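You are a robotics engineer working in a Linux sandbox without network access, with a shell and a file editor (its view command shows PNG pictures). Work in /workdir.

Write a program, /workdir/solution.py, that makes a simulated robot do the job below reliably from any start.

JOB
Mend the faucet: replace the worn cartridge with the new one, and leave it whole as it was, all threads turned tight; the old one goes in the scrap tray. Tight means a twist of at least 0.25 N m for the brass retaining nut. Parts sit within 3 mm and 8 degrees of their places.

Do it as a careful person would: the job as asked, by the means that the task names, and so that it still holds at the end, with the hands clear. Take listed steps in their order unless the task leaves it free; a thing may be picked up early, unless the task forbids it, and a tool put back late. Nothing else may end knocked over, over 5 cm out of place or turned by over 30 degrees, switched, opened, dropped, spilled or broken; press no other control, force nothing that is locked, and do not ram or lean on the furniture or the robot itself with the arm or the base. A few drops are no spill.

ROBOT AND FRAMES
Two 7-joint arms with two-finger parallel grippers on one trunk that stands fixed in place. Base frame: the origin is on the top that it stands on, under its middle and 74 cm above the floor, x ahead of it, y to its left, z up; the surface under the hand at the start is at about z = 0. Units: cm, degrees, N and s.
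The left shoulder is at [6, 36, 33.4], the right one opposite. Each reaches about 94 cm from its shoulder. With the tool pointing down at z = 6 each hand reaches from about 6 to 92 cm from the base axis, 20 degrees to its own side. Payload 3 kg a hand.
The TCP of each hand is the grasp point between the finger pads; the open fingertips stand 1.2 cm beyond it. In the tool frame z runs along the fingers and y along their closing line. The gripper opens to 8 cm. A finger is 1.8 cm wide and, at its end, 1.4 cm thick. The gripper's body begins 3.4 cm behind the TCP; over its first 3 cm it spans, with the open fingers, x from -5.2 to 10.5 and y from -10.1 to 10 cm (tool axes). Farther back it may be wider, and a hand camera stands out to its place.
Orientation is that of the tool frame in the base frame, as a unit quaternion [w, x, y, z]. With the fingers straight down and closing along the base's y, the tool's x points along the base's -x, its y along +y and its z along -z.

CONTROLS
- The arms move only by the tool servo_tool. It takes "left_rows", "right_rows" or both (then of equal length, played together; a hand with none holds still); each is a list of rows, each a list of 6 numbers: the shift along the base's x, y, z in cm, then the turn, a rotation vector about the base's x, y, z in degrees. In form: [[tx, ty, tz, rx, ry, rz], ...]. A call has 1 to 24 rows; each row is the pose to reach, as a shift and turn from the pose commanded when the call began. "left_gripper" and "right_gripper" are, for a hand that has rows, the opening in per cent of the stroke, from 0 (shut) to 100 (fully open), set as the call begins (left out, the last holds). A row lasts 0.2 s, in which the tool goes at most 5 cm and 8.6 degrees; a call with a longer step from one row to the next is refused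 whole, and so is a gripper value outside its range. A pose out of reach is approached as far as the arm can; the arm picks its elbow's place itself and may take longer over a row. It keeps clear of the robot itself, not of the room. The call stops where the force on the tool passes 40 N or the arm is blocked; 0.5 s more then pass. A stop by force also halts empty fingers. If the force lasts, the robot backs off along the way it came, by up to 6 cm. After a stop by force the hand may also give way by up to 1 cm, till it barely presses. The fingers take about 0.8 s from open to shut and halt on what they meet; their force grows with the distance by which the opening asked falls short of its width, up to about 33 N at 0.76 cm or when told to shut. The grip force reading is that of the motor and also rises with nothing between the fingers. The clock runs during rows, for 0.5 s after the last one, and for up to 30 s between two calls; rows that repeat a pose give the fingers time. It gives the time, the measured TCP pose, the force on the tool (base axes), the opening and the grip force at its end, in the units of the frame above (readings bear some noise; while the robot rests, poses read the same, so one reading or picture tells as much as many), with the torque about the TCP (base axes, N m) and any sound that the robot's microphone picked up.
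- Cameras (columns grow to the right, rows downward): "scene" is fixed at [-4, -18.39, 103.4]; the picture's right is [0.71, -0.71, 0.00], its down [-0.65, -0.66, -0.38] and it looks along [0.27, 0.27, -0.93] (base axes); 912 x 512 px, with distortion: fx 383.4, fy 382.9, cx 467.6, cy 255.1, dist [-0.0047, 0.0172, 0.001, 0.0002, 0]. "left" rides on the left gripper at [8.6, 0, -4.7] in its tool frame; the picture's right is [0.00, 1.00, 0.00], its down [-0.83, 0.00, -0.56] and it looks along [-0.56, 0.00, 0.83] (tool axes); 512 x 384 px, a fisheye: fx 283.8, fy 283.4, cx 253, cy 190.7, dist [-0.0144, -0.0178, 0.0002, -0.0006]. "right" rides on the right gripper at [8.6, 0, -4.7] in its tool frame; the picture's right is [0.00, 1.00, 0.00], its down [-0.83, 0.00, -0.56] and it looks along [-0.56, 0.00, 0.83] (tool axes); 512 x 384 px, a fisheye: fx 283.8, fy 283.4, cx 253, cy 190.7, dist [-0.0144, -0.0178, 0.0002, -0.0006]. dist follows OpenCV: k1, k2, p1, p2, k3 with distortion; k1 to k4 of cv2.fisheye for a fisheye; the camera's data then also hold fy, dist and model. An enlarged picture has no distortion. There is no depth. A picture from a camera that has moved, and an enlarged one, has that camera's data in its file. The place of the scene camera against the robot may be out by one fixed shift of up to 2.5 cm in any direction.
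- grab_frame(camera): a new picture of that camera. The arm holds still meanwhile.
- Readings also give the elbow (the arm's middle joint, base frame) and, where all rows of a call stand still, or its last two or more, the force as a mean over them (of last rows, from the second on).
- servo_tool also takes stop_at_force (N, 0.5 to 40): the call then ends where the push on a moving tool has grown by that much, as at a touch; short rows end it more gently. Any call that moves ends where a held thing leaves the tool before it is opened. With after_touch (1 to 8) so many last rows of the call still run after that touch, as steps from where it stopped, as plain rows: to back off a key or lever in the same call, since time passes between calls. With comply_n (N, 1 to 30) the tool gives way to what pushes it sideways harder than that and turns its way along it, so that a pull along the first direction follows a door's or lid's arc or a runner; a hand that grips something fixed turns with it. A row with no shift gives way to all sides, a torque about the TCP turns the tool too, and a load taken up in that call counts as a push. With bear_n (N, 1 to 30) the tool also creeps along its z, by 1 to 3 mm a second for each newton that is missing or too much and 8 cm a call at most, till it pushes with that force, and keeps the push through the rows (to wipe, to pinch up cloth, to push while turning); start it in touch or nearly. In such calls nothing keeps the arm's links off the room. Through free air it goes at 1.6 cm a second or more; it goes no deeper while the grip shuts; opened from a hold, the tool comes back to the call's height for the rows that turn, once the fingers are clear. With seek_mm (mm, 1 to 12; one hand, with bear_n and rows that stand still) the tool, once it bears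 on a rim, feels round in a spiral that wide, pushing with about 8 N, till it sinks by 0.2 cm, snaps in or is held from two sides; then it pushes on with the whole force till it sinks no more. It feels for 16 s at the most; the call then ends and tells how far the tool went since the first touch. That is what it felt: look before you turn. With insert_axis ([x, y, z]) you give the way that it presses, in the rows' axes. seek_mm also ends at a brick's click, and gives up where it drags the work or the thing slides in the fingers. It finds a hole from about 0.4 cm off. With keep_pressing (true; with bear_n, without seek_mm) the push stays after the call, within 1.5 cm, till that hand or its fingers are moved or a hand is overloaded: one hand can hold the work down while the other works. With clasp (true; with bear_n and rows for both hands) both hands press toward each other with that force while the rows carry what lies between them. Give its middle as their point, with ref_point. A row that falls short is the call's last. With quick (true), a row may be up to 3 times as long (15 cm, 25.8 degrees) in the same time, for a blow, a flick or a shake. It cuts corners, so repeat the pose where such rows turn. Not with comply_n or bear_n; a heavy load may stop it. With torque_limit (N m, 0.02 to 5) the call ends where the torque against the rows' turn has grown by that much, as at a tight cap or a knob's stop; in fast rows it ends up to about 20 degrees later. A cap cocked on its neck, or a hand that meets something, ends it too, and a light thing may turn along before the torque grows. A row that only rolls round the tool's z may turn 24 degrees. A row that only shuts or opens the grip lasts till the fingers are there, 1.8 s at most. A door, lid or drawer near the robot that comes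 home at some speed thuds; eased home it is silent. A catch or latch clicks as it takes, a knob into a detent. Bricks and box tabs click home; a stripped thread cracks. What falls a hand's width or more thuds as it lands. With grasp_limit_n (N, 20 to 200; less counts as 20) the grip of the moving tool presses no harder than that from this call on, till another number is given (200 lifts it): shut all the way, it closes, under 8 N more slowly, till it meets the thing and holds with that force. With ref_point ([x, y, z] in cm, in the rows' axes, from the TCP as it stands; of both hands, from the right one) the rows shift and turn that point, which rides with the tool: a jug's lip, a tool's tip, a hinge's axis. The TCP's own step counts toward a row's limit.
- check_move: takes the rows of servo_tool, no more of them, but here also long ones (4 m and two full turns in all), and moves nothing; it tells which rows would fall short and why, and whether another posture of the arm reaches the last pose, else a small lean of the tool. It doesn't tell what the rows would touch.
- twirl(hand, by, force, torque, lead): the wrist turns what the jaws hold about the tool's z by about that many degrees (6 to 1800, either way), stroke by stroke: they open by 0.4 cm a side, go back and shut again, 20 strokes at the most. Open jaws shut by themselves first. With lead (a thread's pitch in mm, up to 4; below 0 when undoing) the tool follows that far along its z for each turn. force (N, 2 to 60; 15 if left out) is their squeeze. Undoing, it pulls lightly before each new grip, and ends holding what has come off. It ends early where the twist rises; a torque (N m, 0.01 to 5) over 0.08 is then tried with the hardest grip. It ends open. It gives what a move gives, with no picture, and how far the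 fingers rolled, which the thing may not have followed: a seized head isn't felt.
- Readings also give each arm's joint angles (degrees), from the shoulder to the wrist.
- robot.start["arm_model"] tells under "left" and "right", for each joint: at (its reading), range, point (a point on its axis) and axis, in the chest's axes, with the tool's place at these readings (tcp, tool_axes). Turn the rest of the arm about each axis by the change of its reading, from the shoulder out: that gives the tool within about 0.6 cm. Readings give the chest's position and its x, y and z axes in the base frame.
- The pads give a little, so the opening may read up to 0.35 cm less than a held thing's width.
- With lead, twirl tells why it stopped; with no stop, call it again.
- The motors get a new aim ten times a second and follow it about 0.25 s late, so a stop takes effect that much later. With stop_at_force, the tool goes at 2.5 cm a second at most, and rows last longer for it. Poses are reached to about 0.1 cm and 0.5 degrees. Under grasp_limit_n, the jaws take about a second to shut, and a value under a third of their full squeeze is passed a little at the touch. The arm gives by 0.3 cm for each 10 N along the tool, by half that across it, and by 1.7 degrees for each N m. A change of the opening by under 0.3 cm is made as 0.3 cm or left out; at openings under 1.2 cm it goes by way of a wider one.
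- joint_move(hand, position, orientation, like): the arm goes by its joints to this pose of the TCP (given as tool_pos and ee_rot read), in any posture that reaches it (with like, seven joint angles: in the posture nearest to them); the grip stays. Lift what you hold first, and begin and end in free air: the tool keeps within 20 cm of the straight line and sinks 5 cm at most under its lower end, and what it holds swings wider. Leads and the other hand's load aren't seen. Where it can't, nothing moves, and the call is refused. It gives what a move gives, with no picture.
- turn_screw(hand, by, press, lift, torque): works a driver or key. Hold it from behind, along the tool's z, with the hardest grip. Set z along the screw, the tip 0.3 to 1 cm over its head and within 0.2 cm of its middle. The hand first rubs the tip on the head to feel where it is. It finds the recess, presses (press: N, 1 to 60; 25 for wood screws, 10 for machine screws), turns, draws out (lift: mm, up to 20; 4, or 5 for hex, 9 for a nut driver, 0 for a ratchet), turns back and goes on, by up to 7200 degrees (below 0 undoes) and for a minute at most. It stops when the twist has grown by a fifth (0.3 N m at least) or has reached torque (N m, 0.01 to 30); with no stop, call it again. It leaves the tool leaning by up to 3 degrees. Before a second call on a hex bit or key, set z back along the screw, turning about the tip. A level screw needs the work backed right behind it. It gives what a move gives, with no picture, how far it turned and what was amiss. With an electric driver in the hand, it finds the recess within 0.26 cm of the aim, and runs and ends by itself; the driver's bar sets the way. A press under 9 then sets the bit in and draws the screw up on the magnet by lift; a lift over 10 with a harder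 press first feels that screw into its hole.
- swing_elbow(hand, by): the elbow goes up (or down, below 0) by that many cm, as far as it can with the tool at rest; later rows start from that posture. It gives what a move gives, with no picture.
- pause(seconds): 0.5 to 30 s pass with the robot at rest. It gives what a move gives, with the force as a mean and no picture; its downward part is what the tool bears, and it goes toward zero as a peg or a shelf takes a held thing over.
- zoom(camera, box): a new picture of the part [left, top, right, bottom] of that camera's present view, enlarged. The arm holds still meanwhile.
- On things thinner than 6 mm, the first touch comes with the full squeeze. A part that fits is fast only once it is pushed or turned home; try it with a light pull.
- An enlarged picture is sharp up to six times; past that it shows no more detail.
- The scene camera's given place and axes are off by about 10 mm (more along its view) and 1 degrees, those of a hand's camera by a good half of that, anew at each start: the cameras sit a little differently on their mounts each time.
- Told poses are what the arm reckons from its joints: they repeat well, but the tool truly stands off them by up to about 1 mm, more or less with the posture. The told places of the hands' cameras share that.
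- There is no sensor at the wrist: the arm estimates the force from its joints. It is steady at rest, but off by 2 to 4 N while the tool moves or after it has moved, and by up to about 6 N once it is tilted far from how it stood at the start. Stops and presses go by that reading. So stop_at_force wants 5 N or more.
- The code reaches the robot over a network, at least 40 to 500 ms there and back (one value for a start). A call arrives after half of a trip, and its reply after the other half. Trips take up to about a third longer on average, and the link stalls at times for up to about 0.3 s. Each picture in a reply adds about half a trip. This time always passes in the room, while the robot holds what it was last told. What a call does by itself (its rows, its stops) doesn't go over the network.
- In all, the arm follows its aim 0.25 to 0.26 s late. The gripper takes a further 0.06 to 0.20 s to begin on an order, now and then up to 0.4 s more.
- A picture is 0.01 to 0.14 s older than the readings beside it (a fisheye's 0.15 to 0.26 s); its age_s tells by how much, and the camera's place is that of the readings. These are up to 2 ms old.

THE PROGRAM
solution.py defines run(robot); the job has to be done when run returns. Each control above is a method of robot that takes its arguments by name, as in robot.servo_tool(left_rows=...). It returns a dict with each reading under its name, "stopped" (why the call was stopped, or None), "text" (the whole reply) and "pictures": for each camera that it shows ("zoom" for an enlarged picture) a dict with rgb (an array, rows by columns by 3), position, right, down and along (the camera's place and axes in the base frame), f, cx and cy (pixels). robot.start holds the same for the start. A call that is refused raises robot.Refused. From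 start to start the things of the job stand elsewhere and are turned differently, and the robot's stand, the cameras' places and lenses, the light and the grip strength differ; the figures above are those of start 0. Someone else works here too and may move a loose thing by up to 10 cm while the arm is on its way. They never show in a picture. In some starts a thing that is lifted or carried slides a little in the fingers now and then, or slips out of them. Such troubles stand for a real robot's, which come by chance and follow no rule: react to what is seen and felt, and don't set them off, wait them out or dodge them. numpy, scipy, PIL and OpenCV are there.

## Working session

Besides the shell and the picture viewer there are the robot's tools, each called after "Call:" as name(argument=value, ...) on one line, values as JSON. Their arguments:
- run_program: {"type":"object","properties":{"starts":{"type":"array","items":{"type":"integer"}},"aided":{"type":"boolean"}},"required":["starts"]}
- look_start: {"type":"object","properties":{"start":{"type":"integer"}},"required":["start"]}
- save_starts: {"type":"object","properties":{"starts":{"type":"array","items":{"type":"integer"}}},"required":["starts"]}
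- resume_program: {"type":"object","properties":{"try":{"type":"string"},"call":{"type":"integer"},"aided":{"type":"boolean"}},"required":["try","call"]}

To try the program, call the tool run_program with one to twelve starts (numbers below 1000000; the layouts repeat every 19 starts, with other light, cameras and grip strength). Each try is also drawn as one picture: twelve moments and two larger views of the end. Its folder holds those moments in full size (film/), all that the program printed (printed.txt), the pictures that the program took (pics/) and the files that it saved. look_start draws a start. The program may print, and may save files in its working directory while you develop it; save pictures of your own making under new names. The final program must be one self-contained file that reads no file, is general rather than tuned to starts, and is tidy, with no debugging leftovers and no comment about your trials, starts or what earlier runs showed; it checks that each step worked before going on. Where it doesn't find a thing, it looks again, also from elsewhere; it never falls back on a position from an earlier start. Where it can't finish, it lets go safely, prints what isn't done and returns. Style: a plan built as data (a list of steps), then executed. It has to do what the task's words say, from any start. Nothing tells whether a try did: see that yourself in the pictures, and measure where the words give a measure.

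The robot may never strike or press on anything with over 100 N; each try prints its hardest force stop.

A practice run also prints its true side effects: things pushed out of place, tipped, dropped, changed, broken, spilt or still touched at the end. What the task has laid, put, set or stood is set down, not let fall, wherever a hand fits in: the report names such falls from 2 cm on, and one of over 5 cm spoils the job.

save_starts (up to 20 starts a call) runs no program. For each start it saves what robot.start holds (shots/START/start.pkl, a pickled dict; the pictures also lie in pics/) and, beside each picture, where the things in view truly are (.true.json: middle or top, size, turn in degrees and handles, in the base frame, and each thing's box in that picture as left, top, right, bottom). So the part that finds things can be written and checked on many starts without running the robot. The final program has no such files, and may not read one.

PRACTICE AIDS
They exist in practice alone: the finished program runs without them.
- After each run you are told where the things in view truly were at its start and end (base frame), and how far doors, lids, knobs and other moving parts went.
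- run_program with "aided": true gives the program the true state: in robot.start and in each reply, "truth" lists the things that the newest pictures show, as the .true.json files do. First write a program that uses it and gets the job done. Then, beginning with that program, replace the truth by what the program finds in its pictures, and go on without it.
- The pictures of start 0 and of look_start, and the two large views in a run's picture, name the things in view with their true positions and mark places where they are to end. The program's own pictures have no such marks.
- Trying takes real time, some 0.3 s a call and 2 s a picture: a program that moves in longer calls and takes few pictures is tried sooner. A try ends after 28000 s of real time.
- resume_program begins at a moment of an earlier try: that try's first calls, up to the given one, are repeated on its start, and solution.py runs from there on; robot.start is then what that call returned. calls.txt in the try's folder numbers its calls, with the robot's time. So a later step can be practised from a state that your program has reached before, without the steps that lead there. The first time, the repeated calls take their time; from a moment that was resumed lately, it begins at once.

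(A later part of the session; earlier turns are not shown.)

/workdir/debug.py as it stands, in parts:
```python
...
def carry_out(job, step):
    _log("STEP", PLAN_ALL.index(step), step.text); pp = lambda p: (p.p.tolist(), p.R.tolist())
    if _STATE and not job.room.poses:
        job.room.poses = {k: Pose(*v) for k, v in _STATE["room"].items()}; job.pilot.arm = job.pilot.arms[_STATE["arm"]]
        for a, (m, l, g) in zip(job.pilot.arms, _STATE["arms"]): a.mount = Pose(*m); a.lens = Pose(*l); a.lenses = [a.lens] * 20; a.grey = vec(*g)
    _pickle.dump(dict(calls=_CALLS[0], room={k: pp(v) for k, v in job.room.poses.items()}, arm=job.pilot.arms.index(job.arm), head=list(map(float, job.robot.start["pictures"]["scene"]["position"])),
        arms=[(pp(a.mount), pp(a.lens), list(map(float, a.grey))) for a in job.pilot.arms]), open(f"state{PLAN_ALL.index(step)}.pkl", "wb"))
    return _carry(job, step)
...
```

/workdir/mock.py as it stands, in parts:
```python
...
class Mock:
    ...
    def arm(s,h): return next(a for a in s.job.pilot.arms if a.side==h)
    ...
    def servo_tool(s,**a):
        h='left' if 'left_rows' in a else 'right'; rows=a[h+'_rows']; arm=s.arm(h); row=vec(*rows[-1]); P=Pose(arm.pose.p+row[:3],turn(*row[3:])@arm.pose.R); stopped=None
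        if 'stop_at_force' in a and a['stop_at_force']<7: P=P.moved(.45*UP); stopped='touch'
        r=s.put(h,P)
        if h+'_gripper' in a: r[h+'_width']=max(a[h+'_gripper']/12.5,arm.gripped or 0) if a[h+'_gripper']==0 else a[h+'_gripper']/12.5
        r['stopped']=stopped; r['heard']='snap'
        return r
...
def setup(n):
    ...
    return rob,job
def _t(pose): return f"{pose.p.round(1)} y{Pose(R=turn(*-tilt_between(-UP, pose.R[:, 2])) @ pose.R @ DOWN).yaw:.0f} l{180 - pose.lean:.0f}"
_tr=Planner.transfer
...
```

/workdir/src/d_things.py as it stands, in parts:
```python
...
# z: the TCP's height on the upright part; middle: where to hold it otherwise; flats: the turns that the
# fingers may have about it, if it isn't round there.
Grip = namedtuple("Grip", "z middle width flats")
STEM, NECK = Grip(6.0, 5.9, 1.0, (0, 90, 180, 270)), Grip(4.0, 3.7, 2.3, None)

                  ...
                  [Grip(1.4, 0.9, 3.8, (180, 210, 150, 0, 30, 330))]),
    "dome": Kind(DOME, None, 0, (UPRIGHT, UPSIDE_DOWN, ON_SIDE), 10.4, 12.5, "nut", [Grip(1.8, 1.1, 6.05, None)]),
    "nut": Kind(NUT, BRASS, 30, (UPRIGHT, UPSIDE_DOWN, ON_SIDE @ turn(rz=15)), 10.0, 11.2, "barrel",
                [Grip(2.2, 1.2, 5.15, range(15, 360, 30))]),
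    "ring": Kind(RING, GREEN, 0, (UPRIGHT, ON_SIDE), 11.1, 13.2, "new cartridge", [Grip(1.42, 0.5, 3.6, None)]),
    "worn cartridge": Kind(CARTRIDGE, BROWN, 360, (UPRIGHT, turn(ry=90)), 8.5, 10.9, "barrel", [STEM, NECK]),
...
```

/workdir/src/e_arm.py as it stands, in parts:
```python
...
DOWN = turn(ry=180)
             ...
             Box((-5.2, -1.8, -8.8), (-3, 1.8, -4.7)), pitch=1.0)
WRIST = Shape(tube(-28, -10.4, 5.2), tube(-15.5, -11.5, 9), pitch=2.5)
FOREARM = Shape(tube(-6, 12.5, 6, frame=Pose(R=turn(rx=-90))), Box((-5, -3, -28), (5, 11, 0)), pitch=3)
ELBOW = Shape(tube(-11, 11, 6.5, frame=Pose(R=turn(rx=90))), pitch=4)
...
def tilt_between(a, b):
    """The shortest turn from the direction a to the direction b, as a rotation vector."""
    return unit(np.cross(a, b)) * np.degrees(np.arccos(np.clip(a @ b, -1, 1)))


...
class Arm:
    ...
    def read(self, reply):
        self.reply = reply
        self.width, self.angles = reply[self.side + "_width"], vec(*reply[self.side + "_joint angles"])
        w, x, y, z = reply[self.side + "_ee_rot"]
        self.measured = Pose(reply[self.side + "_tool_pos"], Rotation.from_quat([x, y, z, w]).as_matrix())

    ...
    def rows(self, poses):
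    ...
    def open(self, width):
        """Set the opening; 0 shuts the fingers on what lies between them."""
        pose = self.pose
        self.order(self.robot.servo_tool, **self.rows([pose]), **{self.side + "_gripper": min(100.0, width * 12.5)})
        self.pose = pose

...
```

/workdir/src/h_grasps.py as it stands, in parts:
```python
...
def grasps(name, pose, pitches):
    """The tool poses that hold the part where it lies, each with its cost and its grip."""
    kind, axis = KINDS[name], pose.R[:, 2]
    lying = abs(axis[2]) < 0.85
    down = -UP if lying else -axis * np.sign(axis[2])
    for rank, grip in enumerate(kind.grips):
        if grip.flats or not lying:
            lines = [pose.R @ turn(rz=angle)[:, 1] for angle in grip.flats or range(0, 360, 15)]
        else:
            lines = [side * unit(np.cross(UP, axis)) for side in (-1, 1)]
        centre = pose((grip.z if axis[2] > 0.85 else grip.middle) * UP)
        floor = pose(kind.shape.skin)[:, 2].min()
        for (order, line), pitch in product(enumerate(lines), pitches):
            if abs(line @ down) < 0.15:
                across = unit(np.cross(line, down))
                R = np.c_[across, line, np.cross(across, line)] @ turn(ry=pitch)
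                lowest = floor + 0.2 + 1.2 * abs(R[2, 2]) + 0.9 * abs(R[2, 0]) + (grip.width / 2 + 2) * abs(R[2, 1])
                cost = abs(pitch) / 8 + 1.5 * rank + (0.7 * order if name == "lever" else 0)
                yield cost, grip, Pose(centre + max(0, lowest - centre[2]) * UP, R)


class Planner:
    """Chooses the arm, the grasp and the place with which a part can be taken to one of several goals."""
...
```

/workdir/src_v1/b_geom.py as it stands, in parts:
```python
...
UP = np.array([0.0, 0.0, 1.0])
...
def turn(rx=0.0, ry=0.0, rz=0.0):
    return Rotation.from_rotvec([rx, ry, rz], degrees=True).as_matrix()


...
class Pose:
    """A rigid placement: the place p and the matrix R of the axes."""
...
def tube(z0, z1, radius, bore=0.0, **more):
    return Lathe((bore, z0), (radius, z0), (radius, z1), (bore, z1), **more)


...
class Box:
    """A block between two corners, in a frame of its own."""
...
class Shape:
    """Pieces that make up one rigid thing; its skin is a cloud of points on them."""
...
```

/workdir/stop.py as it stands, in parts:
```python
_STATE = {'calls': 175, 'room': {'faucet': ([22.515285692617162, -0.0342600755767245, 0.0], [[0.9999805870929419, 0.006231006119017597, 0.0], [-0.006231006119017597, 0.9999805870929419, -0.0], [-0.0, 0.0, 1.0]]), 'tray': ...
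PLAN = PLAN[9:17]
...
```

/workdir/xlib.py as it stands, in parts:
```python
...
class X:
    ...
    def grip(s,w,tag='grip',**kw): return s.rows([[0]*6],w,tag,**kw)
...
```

View /workdir/v/a.png

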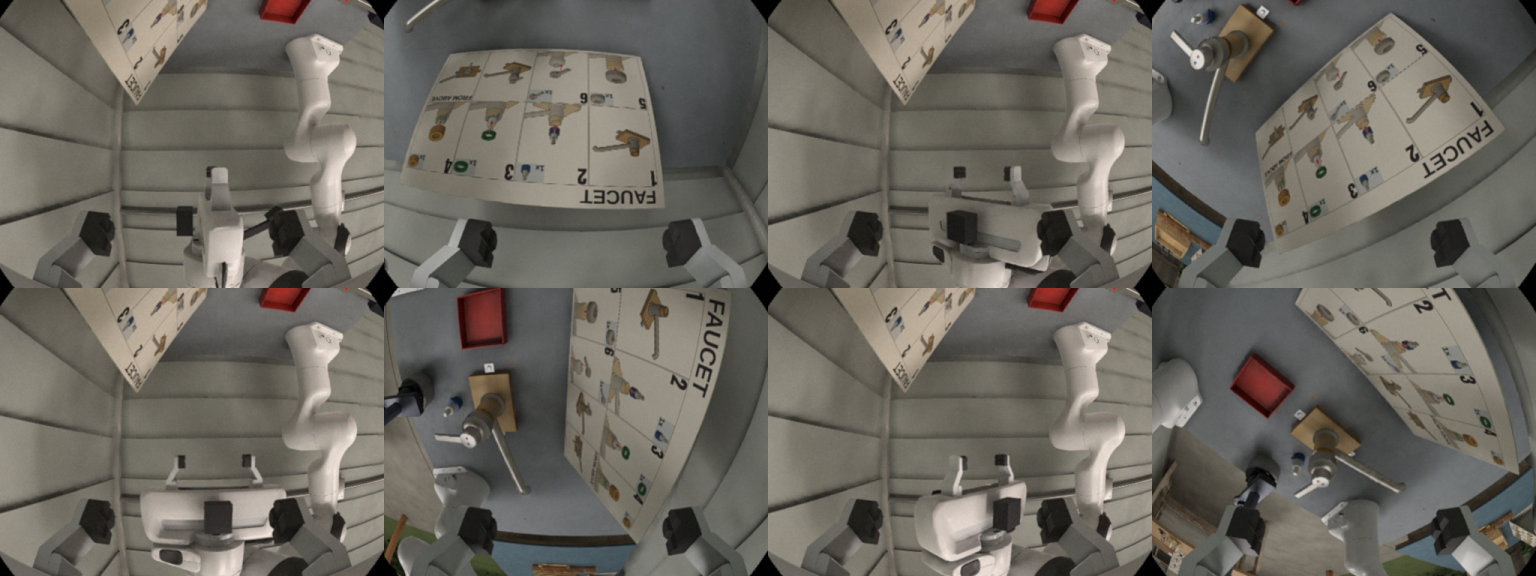

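```bash
cd /workdir && python3 - <<'E'
s=open('src/e_arm.py').read()
s=s.replace("WRIST = Shape(tube(-28, -10.4, 5.2), tube(-15.5, -11.5, 9), pitch=2.5)","WRIST = Shape(tube(-28, -10.4, 5.0), Box((-3.3, -9.5, -16), (3.3, 9.5, -10.4)), pitch=2.0)")
s=s.replace("tube(-6, 12.5, 6, frame=Pose(R=turn(rx=-90))), Box((-5, -3, -28), (5, 11, 0))","tube(-5.5, 12.5, 5, frame=Pose(R=turn(rx=-90))), Box((-4.5, -3, -28), (4.5, 11, 0))")
open('src/e_arm.py','w').write(s)
s=open('src/d_things.py').read()
s=s.replace('''# fingers may have about it, if it isn't round there.
Grip = namedtuple("Grip", "z middle width flats")
STEM, NECK = Grip(6.0, 5.9, 1.0, (0, 90, 180, 270)), Grip(4.0, 3.7, 2.3, None)''','''# fingers may have about it, if it isn't round there; shoulder: the height of a wider piece below.
Grip = namedtuple("Grip", "z middle width flats shoulder", defaults=(None, 0))
STEM, NECK = Grip(6.1, 5.9, 1.0, (0, 90, 180, 270), 4.7), Grip(4.0, 3.7, 2.3, None, 2.6)''')
s=s.replace("[Grip(1.8, 1.1, 6.05, None)]","[Grip(1.8, 1.1, 6.0)]").replace("[Grip(1.42, 0.5, 3.6, None)]","[Grip(1.42, 0.5, 3.6)]")
open('src/d_things.py','w').write(s)
s=open('src/h_grasps.py').read()
s=s.replace("floor = pose(kind.shape.skin)[:, 2].min()","floor = pose(kind.shape.skin)[:, 2].min() + grip.shoulder * (axis[2] > 0.85)")
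open('src/h_grasps.py','w').write(s)
s=open('mock.py').read()
s=s.replace("if 'stop_at_force' in a and a['stop_at_force']<7:","if 'stop_at_force' in a and a['stop_at_force']<7 and np.allclose(rows[-1],rows[-2] if len(rows)>1 else rows[-1]):")
a=s.index('def _t(pose)')
s=s[:a]+'''def _t(pose): return f"({pose.p[0]:.0f},{pose.p[1]:.0f})y{Pose(R=turn(*-tilt_between(-UP, pose.R[:, 2])) @ pose.R @ DOWN).yaw:.0f}"+(f"/{180 - pose.lean:.0f}" if pose.lean<174 else "")
_tr=Planner.transfer
def _tr2(self,name,goals,*a):
    t0=time.time(); t=_tr(self,name,goals,*a); dt=time.time()-t0
    print(f"| {name[:3]}"+(f" {dt:.0f}s" if dt>5 else ""),t and f"{t.arm.side[0].upper()}{'n' if t.grip is NECK else ''} "+(_t(t.pick)+">" if 'cart' in name else '')+_t(t.place),end=' '); return t
Planner.transfer=_tr2
if __name__=='__main__':
    for n in map(int,sys.argv[1:]):
        rob,job=setup(n); print('L',n,end=' '); job.pilot.arm=job.pilot.arms[1]
        for step in PLAN[5:]:
            if not carry_out(job,step): print('  FAILED',step.text); break
        print('calls',rob.calls,flush=True)
'''
open('mock.py','w').write(s)
E
cat > allmock.sh <<'E'
cd /workdir; export OMP_NUM_THREADS=1 OPENBLAS_NUM_THREADS=1
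python3 mock.py 0 1 2 3 4 5 6 7 8 9 > m0.txt 2>&1 &
python3 mock.py 10 11 12 13 14 15 16 17 18 > m1.txt 2>&1; wait; cat m0.txt m1.txt
E
cat > x1.py <<'E'
_STATE["arms"]=[(([-0.008,-0.318,0.177],turn(-0.087,-0.162,0.155)),*_STATE["arms"][0][1:]),(([-0.023,0.55,0.806],turn(0.872,0.031,-0.307)),*_STATE["arms"][1][1:])]
E
python3 resume.py 024 9 16 x1.py; nohup sh allmock.sh > mock.out 2>&1 &
```

```text
1550 solution.py
try 024_start3 call 175
```

Call:
resume_program(try="024_start3", call=175, aided=true)

```text
start 3: the program ran to its end; ended at 1124 s after 556 calls; force stops 0; side effects: none; picture: runs/028_start3/film.png
truly, at the start (base frame, cm): cartridge middle [18.7, -14.3, 3.4], turned -109.0 degrees; faucet lever middle [19.2, 0.0, 14.8], turned -90.0 degrees; trim dome middle [22.5, 0.0, 11.9], turned -90.0 degrees; scrap tray top [22.5, 20.0, 0.4], turned -90.0 degrees; leaflet middle [50.2, 6.5, 13.3], turned -102.0 degrees
truly, at the end (base frame, cm): cartridge middle [22.2, 0.0, 11.9], turned -90.0 degrees; pressure ring middle [33.1, -25.1, 0.5], turned 1.0 degrees; faucet lever middle [35.3, 7.5, 1.1], turned 44.0 degrees; brass retaining nut middle [22.9, -25.2, 1.3], turned 180.0 degrees; trim dome middle [33.1, 17.4, 1.6], turned -45.0 degrees; worn cartridge middle [22.3, 19.8, 3.8], turned -93.0 degrees; scrap tray top [22.5, 20.0, 0.4], turned -90.0 degrees; leaflet middle [50.2, 6.5, 13.3], turned -102.0 degrees
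ridge: None sup 0.00 
[620 1080s]   j155 new cartridge: None sup 0.00 
[620 1080s]   j156 new cartridge: None sup 0.00 
[626 1092s]   j157 new cartridge: None sup 0.00 
[626 1092s]   j158 new cartridge: None sup 0.00 
[632 1105s]   j159 new cartridge: None sup 0.00 
[632 1105s]   j160 new cartridge: None sup 0.00 
[637 1119s]   j161 new cartridge: None sup 0.00 
[637 1119s]   j162 new cartridge: None sup 0.00 
[642 1146s]   j163 new cartridge: None sup 0.00 
[642 1146s]   j164 new cartridge: None sup 0.00 
[646 1154s]   j165 new cartridge: None sup 0.00 
[646 1154s]   j166 new cartridge: None sup 0.00 
[652 1167s]   j167 new cartridge: None sup 0.00 
[652 1167s]   j168 new cartridge: None sup 0.00 
[656 1176s]   j169 new cartridge: None sup 0.00 
[656 1176s]   j170 new cartridge: None sup 0.00 
[660 1184s]   j171 new cartridge: None sup 0.00 
[660 1184s]   j172 new cartridge: None sup 0.00 
[666 1196s]   j173 new cartridge: None sup 0.00 
[666 1197s]   j174 new cartridge: None sup 0.00 
[670 1206s]   j175 new cartridge: None sup 0.00 
[670 1206s]   j176 new cartridge: None sup 0.00 
[674 1214s]   j177 new cartridge: None sup 0.00 
[674 1214s]   j178 new cartridge: None sup 0.00 
[679 1226s]   j179 new cartridge: None sup 0.00 
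[679 1226s]   j180 new cartridge: None sup 0.00 
[683 1234s]   j181 new cartridge: None sup 0.00 
[683 1234s]   j182 new cartridge: None sup 0.00 
[689 1246s]   j183 new cartridge: None sup 0.00 
[689 1246s]   j184 new cartridge: None sup 0.00 
[695 1261s]   j185 new cartridge: None sup 0.00 
[695 1261s]   j186 new cartridge: None sup 0.00 
[701 1273s]   j187 new cartridge: None sup 0.00 
[701 1273s]   j188 new cartridge: None sup 0.00 
[707 1282s]   j189 new cartridge: None sup 0.00 
[707 1282s]   j190 new cartridge: None sup 0.00 
[713 1299s]   j191 new cartridge: None sup 0.00 
[713 1299s]   j192 new cartridge: None sup 0.00 
[717 1310s]   j193 new cartridge: None sup 0.00 
[717 1310s]   j194 new cartridge: None sup 0.00 
[723 1318s]   j195 new cartridge: None sup 0.00 
[723 1318s]   j196 new cartridge: None sup 0.00 
[727 1325s]   j197 new cartridge: None sup 0.00 
[727 1325s]   j198 new cartridge: None sup 0.00 
[731 1331s]   j199 new cartridge: None sup 0.00 
[731 1331s]   j200 new cartridge: None sup 0.00 
put in the new cartridge: the new cartridge is nowhere to be seen
Not done: put in the new cartridge; put on the ring; put on the nut; tighten the nut; snap on the dome; put on the lever; take the hands away
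[731 1331s] end
```

```bash
cd /workdir; cut -c1-300 runs/028*/printed.txt | head -n -22
```

```text
[178 6s] STEP 9 put the worn cartridge in the tray
[183 20s]  plan worn cartridge (5 calls): right w1.0 pick [22.52 -0.03 14.6 ] y90 l0 -> [22.56 20.01  6.38] y90 l0
[189 31s]   j001 worn cartridge: [22.55 -0.19  8.5 ] y-0.2 l0.0 sup 0.89 err [ 0.05 -0.19  0.  ] yaw -0
[192 39s]    servo_tool right p=[22.52, -0.18, 14.62] F=[2.2, 0.8, 0.8] Tz=-0.03 w=0.97   
[200 60s]   j002 worn cartridge: [22.57 20.32  4.24] y2.4 l2.8 sup 0.92 err [ 0.07 -0.06 -0.06] yaw 2
[202 70s]    servo_tool right p=[22.59, 20.04, 6.59] F=[0.0, 0.6, -0.5] Tz=0.05 w=0.97 stopped in row 10 (right hand): the force on the tool changed by as much as was asked; the commanded pose now   
[206 78s]   j003 worn cartridge: [22.55 19.86  0.28] y-1.6 l0.0 sup 0.83 err [ 0.05  0.07 -0.12] yaw 1
[206 78s] STEP 10 put in the new cartridge
[211 90s]  plan new cartridge (5 calls): left w1.0 pick [ 19.04 -14.23   5.87] y-20 l0 -> [22.52 -0.03 14.6 ] y-0 l0
[217 103s]   j004 new cartridge: [ 19.08 -14.26  -0.23] y-18.7 l0.3 sup 0.81 err [ 0.22  0.11 -0.23] yaw 0
[220 110s]    servo_tool left p=[19.04, -14.3, 5.87] F=[-1.6, -2.2, 4.1] Tz=0.07 w=0.97   
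[228 130s]   j005 new cartridge: [22.67  0.06 12.58] y-0.7 l1.6 sup 0.87 err [ 0.18  0.17 -0.13] yaw -1
[228 130s]   j006 barrel: [22.62  0.14 -0.02] y-0.4 l0.4 sup 0.69 
[231 137s]   j007 new cartridge: [22.66  0.18 12.2 ] y0.0 l0.8 sup 0.90 err [ 0.13  0.17 -0.1 ] yaw 0
[231 137s]   j008 barrel: [22.62  0.15 -0.02] y-0.4 l0.3 sup 0.69 
[234 144s]   j009 new cartridge: [22.62  0.15 11.84] y-0.6 l1.0 sup 0.88 err [ 0.13  0.16 -0.16] yaw -1
[234 144s]   j010 barrel: [22.63  0.15 -0.02] y-0.5 l0.3 sup 0.71 
[237 162s]    servo_tool left p=[22.66, 0.05, 14.41] F=[-0.7, -2.8, 4.6] Tz=0.08 w=0.97 stopped in row 4 (left hand): the force on the tool changed by as much as was asked; the commanded pose now li  
[241 171s]   j011 new cartridge: None sup 0.00 
[249 186s]   j012 new cartridge: None sup 0.00 
[253 193s]   j013 new cartridge: None sup 0.00 
[253 193s]   j014 new cartridge: None sup 0.00 
[257 204s]   j015 new cartridge: None sup 0.00 
[257 205s]   j016 new cartridge: None sup 0.00 
[261 216s]   j017 new cartridge: None sup 0.00 
[261 217s]   j018 new cartridge: None sup 0.00 
[265 224s]   j019 new cartridge: None sup 0.00 
[265 225s]   j020 new cartridge: None sup 0.00 
[269 237s]   j021 new cartridge: None sup 0.00 
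[269 237s]   j022 new cartridge: None sup 0.00 
[275 253s]   j023 new cartridge: None sup 0.00 
[275 253s]   j024 new cartridge: None sup 0.00 
[280 268s]   j025 new cartridge: None sup 0.00 
[280 268s]   j026 new cartridge: None sup 0.00 
[285 278s]   j027 new cartridge: None sup 0.00 
[285 278s]   j028 new cartridge: None sup 0.00 
[292 294s]   j029 new cartridge: None sup 0.00 
[292 294s]   j030 new cartridge: None sup 0.00 
[298 308s]   j031 new cartridge: None sup 0.00 
[298 308s]   j032 new cartridge: None sup 0.00 
[304 322s]   j033 new cartridge: None sup 0.00 
[304 322s]   j034 new cartridge: None sup 0.00 
[309 339s]   j035 new cartridge: None sup 0.00 
[309 339s]   j036 new cartridge: None sup 0.00 
[314 361s]   j037 new cartridge: None sup 0.00 
[314 361s]   j038 new cartridge: None sup 0.00 
[318 370s]   j039 new cartridge: None sup 0.00 
[318 370s]   j040 new cartridge: None sup 0.00 
[324 381s]   j041 new cartridge: None sup 0.00 
[324 381s]   j042 new cartridge: None sup 0.00 
[328 389s]   j043 new cartridge: None sup 0.00 
[328 389s]   j044 new cartridge: None sup 0.00 
[332 398s]   j045 new cartridge: None sup 0.00 
[332 398s]   j046 new cartridge: None sup 0.00 
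[338 410s]   j047 new cartridge: None sup 0.00 
[338 411s]   j048 new cartridge: None sup 0.00 
[342 419s]   j049 new cartridge: None sup 0.00 
[342 420s]   j050 new cartridge: None sup 0.00 
[346 430s]   j051 new cartridge: None sup 0.00 
[346 430s]   j052 new cartridge: None sup 0.00 
[351 440s]   j053 new cartridge: None sup 0.00 
[351 440s]   j054 new cartridge: None sup 0.00 
[355 448s]   j055 new cartridge: None sup 0.00 
[355 448s]   j056 new cartridge: None sup 0.00 
[361 460s]   j057 new cartridge: None sup 0.00 
[361 460s]   j058 new cartridge: None sup 0.00 
[367 475s]   j059 new cartridge: None sup 0.00 
[367 475s]   j060 new cartridge: None sup 0.00 
[373 489s]   j061 new cartridge: None sup 0.00 
[373 489s]   j062 new cartridge: None sup 0.00 
[379 500s]   j063 new cartridge: None sup 0.00 
[379 500s]   j064 new cartridge: None sup 0.00 
[385 518s]   j065 new cartridge: None sup 0.00 
[385 518s]   j066 new cartridge: None sup 0.00 
[389 529s]   j067 new cartridge: None sup 0.00 
[389 529s]   j068 new cartridge: None sup 0.00 
[395 538s]   j069 new cartridge: None sup 0.00 
[395 539s]   j070 new cartridge: None sup 0.00 
[399 548s]   j071 new cartridge: None sup 0.00 
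[399 548s]   j072 new cartridge: None sup 0.00 
[403 557s]   j073 new cartridge: None sup 0.00 
[403 557s]   j074 new cartridge: None sup 0.00 
put in the new cartridge: the new cartridge is nowhere to be seen
[413 574s]   j075 new cartridge: None sup 0.00 
[417 582s]   j076 new cartridge: None sup 0.00 
[417 583s]   j077 new cartridge: None sup 0.00 
[421 594s]   j078 new cartridge: None sup 0.00 
[421 595s]   j079 new cartridge: None sup 0.00 
[425 608s]   j080 new cartridge: None sup 0.00 
[425 609s]   j081 new cartridge: None sup 0.00 
[429 622s]   j082 new cartridge: None sup 0.00 
[429 623s]   j083 new cartridge: None sup 0.00 
[433 634s]   j084 new cartridge: None sup 0.00 
[433 634s]   j085 new cartridge: None sup 0.00 
[439 645s]   j086 new cartridge: None sup 0.00 
[439 645s]   j087 new cartridge: None sup 0.00 
[444 657s]   j088 new cartridge: None sup 0.00 
[444 657s]   j089 new cartridge: None sup 0.00 
[449 666s]   j090 new cartridge: None sup 0.00 
[449 666s]   j091 new cartridge: None sup 0.00 
[456 682s]   j092 new cartridge: None sup 0.00 
[456 682s]   j093 new cartridge: None sup 0.00 
[462 695s]   j094 new cartridge: None sup 0.00 
[462 695s]   j095 new cartridge: None sup 0.00 
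[468 709s]   j096 new cartridge: None sup 0.00 
[468 709s]   j097 new cartridge: None sup 0.00 
[473 724s]   j098 new cartridge: None sup 0.00 
[473 724s]   j099 new cartridge: None sup 0.00 
[478 755s]   j100 new cartridge: None sup 0.00 
[478 755s]   j101 new cartridge: None sup 0.00 
[482 763s]   j102 new cartridge: None sup 0.00 
[482 763s]   j103 new cartridge: None sup 0.00 
[488 774s]   j104 new cartridge: None sup 0.00 
[488 774s]   j105 new cartridge: None sup 0.00 
[492 784s]   j106 new cartridge: None sup 0.00 
[492 784s]   j107 new cartridge: None sup 0.00 
[496 794s]   j108 new cartridge: None sup 0.00 
[496 794s]   j109 new cartridge: None sup 0.00 
[502 806s]   j110 new cartridge: None sup 0.00 
[502 807s]   j111 new cartridge: None sup 0.00 
[506 818s]   j112 new cartridge: None sup 0.00 
[506 818s]   j113 new cartridge: None sup 0.00 
[510 827s]   j114 new cartridge: None sup 0.00 
[510 827s]   j115 new cartridge: None sup 0.00 
[515 838s]   j116 new cartridge: None sup 0.00 
[515 838s]   j117 new cartridge: None sup 0.00 
[519 845s]   j118 new cartridge: None sup 0.00 
[519 845s]   j119 new cartridge: None sup 0.00 
[525 859s]   j120 new cartridge: None sup 0.00 
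[525 859s]   j121 new cartridge: None sup 0.00 
[531 876s]   j122 new cartridge: None sup 0.00 
[531 876s]   j123 new cartridge: None sup 0.00 
[537 890s]   j124 new cartridge: None sup 0.00 
[537 890s]   j125 new cartridge: None sup 0.00 
[543 900s]   j126 new cartridge: None sup 0.00 
[543 900s]   j127 new cartridge: None sup 0.00 
[549 920s]   j128 new cartridge: None sup 0.00 
[549 920s]   j129 new cartridge: None sup 0.00 
[553 931s]   j130 new cartridge: None sup 0.00 
[553 931s]   j131 new cartridge: None sup 0.00 
[559 940s]   j132 new cartridge: None sup 0.00 
[559 940s]   j133 new cartridge: None sup 0.00 
[563 949s]   j134 new cartridge: None sup 0.00 
[563 949s]   j135 new cartridge: None sup 0.00 
[567 958s]   j136 new cartridge: None sup 0.00 
[567 958s]   j137 new cartridge: None sup 0.00 
put in the new cartridge: the new cartridge is nowhere to be seen
[577 980s]   j138 new cartridge: None sup 0.00 
[581 988s]   j139 new cartridge: None sup 0.00 
[581 989s]   j140 new cartridge: None sup 0.00 
[585 1000s]   j141 new cartridge: None sup 0.00 
[585 1001s]   j142 new cartridge: None sup 0.00 
[589 1014s]   j143 new cartridge: None sup 0.00 
[589 1015s]   j144 new cartridge: None sup 0.00 
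[593 1029s]   j145 new cartridge: None sup 0.00 
[593 1029s]   j146 new cartridge: None sup 0.00 
[597 1038s]   j147 new cartridge: None sup 0.00 
[597 1039s]   j148 new cartridge: None sup 0.00 
[603 1048s]   j149 new cartridge: None sup 0.00 
[603 1048s]   j150 new cartridge: None sup 0.00 
[608 1060s]   j151 new cartridge: None sup 0.00 
[608 1060s]   j152 new cartridge: None sup 0.00 
[613 1068s]   j153 new cartridge: None sup 0.00 
[613 1068s]   j154 new cartridge: None sup 0.00 
[620 1080s]   j155 new cartridge: None sup 0.00 
[620 1080s]   j156 new cartridge: None sup 0.00 
[626 1092s]   j157 new cartridge: None sup 0.00 
[626 1092s]   j158 new cartridge: None sup 0.00 
[632 1105s]   j159 new cartridge: None sup 0.00 
[632 1105s]   j160 new cartridge: None sup 0.00 
[637 1119s]   j161 new cartridge: None sup 0.00 
[637 1119s]   j162 new cartridge: None sup 0.00 
[642 1146s]   j163 new cartridge: None sup 0.00 
[642 1146s]   j164 new cartridge: None sup 0.00 
[646 1154s]   j165 new cartridge: None sup 0.00 
[646 1154s]   j166 new cartridge: None sup 0.00 
[652 1167s]   j167 new cartridge: None sup 0.00 
[652 1167s]   j168 new cartridge: None sup 0.00 
[656 1176s]   j169 new cartridge: None sup 0.00 
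[656 1176s]   j170 new cartridge: None sup 0.00 
[660 1184s]   j171 new cartridge: None sup 0.00 
[660 1184s]   j172 new cartridge: None sup 0.00 
[666 1196s]   j173 new cartridge: None sup 0.00 
[666 1197s]   j174 new cartridge: None sup 0.00 
[670 1206s]   j175 new cartridge: None sup 0.00 
[670 1206s]   j176 new cartridge: None sup 0.00 
[674 1214s]   j177 new cartridge: None sup 0.00 
[674 1214s]   j178 new cartridge: None sup 0.00 
[679 1226s]   j179 new cartridge: None sup 0.00 
[679 1226s]   j180 new cartridge: None sup 0.00 
[683 1234s]   j181 new cartridge: None sup 0.00 
```

```bash
cd /workdir && ls && wc -l src/*.py && cat mock.out | tail -80
```

```text
allmock.sh
an1.py
an2.py
an3.py
build.sh
col.py
debug.py
dev.py
e.py
kin.py
m0.txt
m1.txt
meas.py
meas2.py
mock.out
mock.py
pics
resume.py
runs
sheet.py
shots
show.py
solution.py
src
src_v1
start0
stop.py
t1.py
v
x1.py
xlib.py
   14 src/a_head.py
  211 src/b_geom.py
  195 src/c_vision.py
  116 src/d_things.py
  224 src/e_arm.py
  111 src/f_routes.py
  181 src/g_eyes.py
  123 src/h_grasps.py
  290 src/i_job.py
 1465 total
L 0 | lev L (33,5)y0 | dom L (33,-2)y-165 | nut L (33,12)y165 | rin L (20,-15)y15 | wor R (22,0)y90>(22,20)y90 | new L (8,-16)y-165/30>(22,-0)y180/30 | rin L (22,0)y150 | nut L (22,0)y165 | dom L (22,0)y-45 | lev L (22,0)y180 calls 225
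L 1 | lev L (28,8)y0 | dom L (30,15)y-15 | nut L (20,-28)y-165 | rin L (33,-25)y-165 | wor R (18,0)y90>(18,20)y90 | new L (18,-15)y-148/15>(18,0)y180/15 | rin L (18,0)y150 | nut L (18,0)y-75 | dom R (18,0)y-150 | lev R (18,0)y180 calls 230
L 2 | lev L (16,-18)y0 | dom L (33,-2)y-15 | nut L (33,8)y-15 | rin L (20,-25)y-0 | wor L (22,-5)y-90/30>(22,15)y-45/30 | new Ln (12,-4)y-16/15>(22,-5)y60/15 | rin L (22,-5)y-45 | nut L (22,-5)y-45 | dom L (22,-5)y-15 | lev L (22,-5)y180 calls 217
L 3 | lev L (33,10)y-45 | dom L (33,18)y-30 | nut L (23,-25)y-165 | rin L (38,-20)y30 | wor R (22,0)y90>(22,20)y90 | new L (19,-14)y-19>(22,0)y0 | rin L (22,0)y165 | nut L (22,0)y-75 | dom L (22,0)y-90 | lev L (22,0)y180 calls 223
L 4 | lev L (33,5)y0 | dom L (33,-8)y-165 | nut L (33,12)y165 | rin L (38,-15)y-165 | wor R (22,0)y90>(22,20)y90 | new L (21,-18)y155/15>(22,-0)y-90/15 | rin L (22,0)y180 | nut L (22,0)y-135 | dom L (22,0)y-30 | lev L (22,0)y180 calls 225
L 5 | lev L (33,5)y0 | dom L (33,-2)y-165 | nut L (33,12)y165 | rin L (36,-12)y-165 | wor R (22,0)y90>(22,20)y90 | new Ln (14,-18)y-25/15>(22,0)y-15/15 | rin L (22,0)y165 | nut L (22,0)y165 | dom L (22,0)y-45 | lev L (22,0)y180 calls 224
L 6 | lev R (10,20)y135 | dom R (16,-2)y15 | nut R (33,25)y-0 | rin 105s None | rin None take off the ring: no hand can move the ring
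| rin 113s None | rin None take off the ring: no hand can move the ring
| rin 119s None | rin None take off the ring: no hand can move the ring
  FAILED take off the ring
calls 124
L 7 | lev L (23,-25)y180 | dom L (33,-25)y150 | nut L (40,28)y-105 | rin L (28,-32)y-150 | wor R (22,0)y90>(22,20)y90 | new L (15,-17)y175/15>(22,-0)y180/15 | rin L (22,0)y150 | nut L (22,0)y165 | dom L (22,0)y150 | lev L (22,0)y180 calls 221
L 8 | lev None | lev None take off the lever: no hand can move the lever
| lev None | lev None take off the lever: no hand can move the lever
| lev None | lev None take off the lever: no hand can move the lever
  FAILED take off the lever
calls 4
L 9 | lev L (38,-12)y-135 | dom L (20,-25)y165 | nut L (40,-20)y165 | rin L (33,-25)y150 | wor R (22,0)y90>(22,20)y90 | new L (15,-16)y-133>(22,0)y-0 | rin L (22,0)y-30 | nut L (22,0)y-45 | dom L (22,0)y-45 | lev L (22,0)y180 calls 223
L 10 | lev L (16,-12)y0 | dom L (16,-20)y-60 | nut L (30,-28)y-120 | rin L (38,25)y-75 | wor R (22,0)y90>(22,20)y90 | new L (25,-21)y-128/15>(22,0)y0/15 | rin L (22,0)y-120 | nut L (22,0)y-75 | dom L (22,0)y-75 | lev L (22,0)y180 calls 222
L 11 | lev L (33,5)y0 | dom L (33,-2)y-165 | nut L (16,-12)y165 | rin L (33,12)y165 | wor R (22,0)y90>(22,20)y90 | new R (12,-3)y38/15>(22,0)y180/15 | rin R (22,0)y105 | nut L (22,0)y165 | dom L (22,0)y-45 | lev L (22,0)y180 calls 224
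L 12 | lev L (33,-5)y0 | dom L (33,-12)y-150 | nut L (33,2)y-165 | rin L (36,-22)y-150 | wor L (22,-10)y-90/15>(22,10)y-90/15 | new Rn (13,-12)y-31/15>(22,-10)y105/15 | rin L (22,-10)y135 | nut L (22,-10)y165 | dom L (22,-10)y-45 | lev L (22,-10)y180 calls 226
L 13 | lev R (28,12)y0 | dom R (28,20)y15 | nut R (28,30)y15 | rin R (36,-15)y45 | wor R (18,5)y90>(18,25)y135 | new L (11,-11)y-44/15>(18,5)y-90/15 | rin R (18,5)y45 | nut R (18,5)y15 | dom R (18,5)y15 | lev R (18,5)y180 calls 222
L 14 | lev R (28,15)y135 | dom R (30,-8)y-150 | nut R (30,22)y-135 | rin R (38,-2)y60 | wor R (18,5)y90>(18,25)y135 | new R (28,4)y46>(18,5)y180 | rin R (18,5)y-135 | nut R (18,5)y-135 | dom R (18,5)y90 | lev R (18,5)y180 calls 217
L 15 | lev R (33,15)y0 | dom R (33,8)y-165 | nut R (33,22)y150 | rin R (13,0)y180 | wor 37s R (22,10)y180/15>(22,30)y0/15 | new R (26,-7)y31/15>(22,10)y90/15 | rin R (22,10)y135 | nut R (22,10)y-165 | dom R (22,10)y15 | lev R (22,10)y180 calls 231
L 16 | lev R (28,10)y0 | dom R (28,2)y-165 | nut R (28,18)y-165 | rin R (30,-8)y180 | wor R (18,5)y180>(18,25)y180 | new Ln (12,-23)y113/15>(18,5)y-75/15 | rin R (18,5)y180 | nut R (18,5)y135 | dom R (18,5)y15 | lev R (18,5)y180 calls 222
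L 17 | lev L (33,5)y-135 | dom L (33,-15)y-165 | nut L (40,5)y-30 | rin L (20,-25)y15 | wor L (22,-10)y0/15>(22,10)y-45/15 | new L (34,-5)y-161>(22,-10)y-0 | rin L (22,-10)y-75 | nut L (22,-10)y165 | dom L (22,-10)y-165 | lev L (22,-10)y180 calls 216
L 18 | lev R (33,10)y0 | dom R (33,18)y15 | nut R (33,28)y15 | rin R (36,-20)y105 | wor R (22,5)y180>(22,25)y180 | new R (12,-12)y74/30>(22,5)y90/30 | rin R (22,5)y15 | nut R (22,5)y45 | dom R (22,5)y15 | lev R (22,5)y180 calls 218
```

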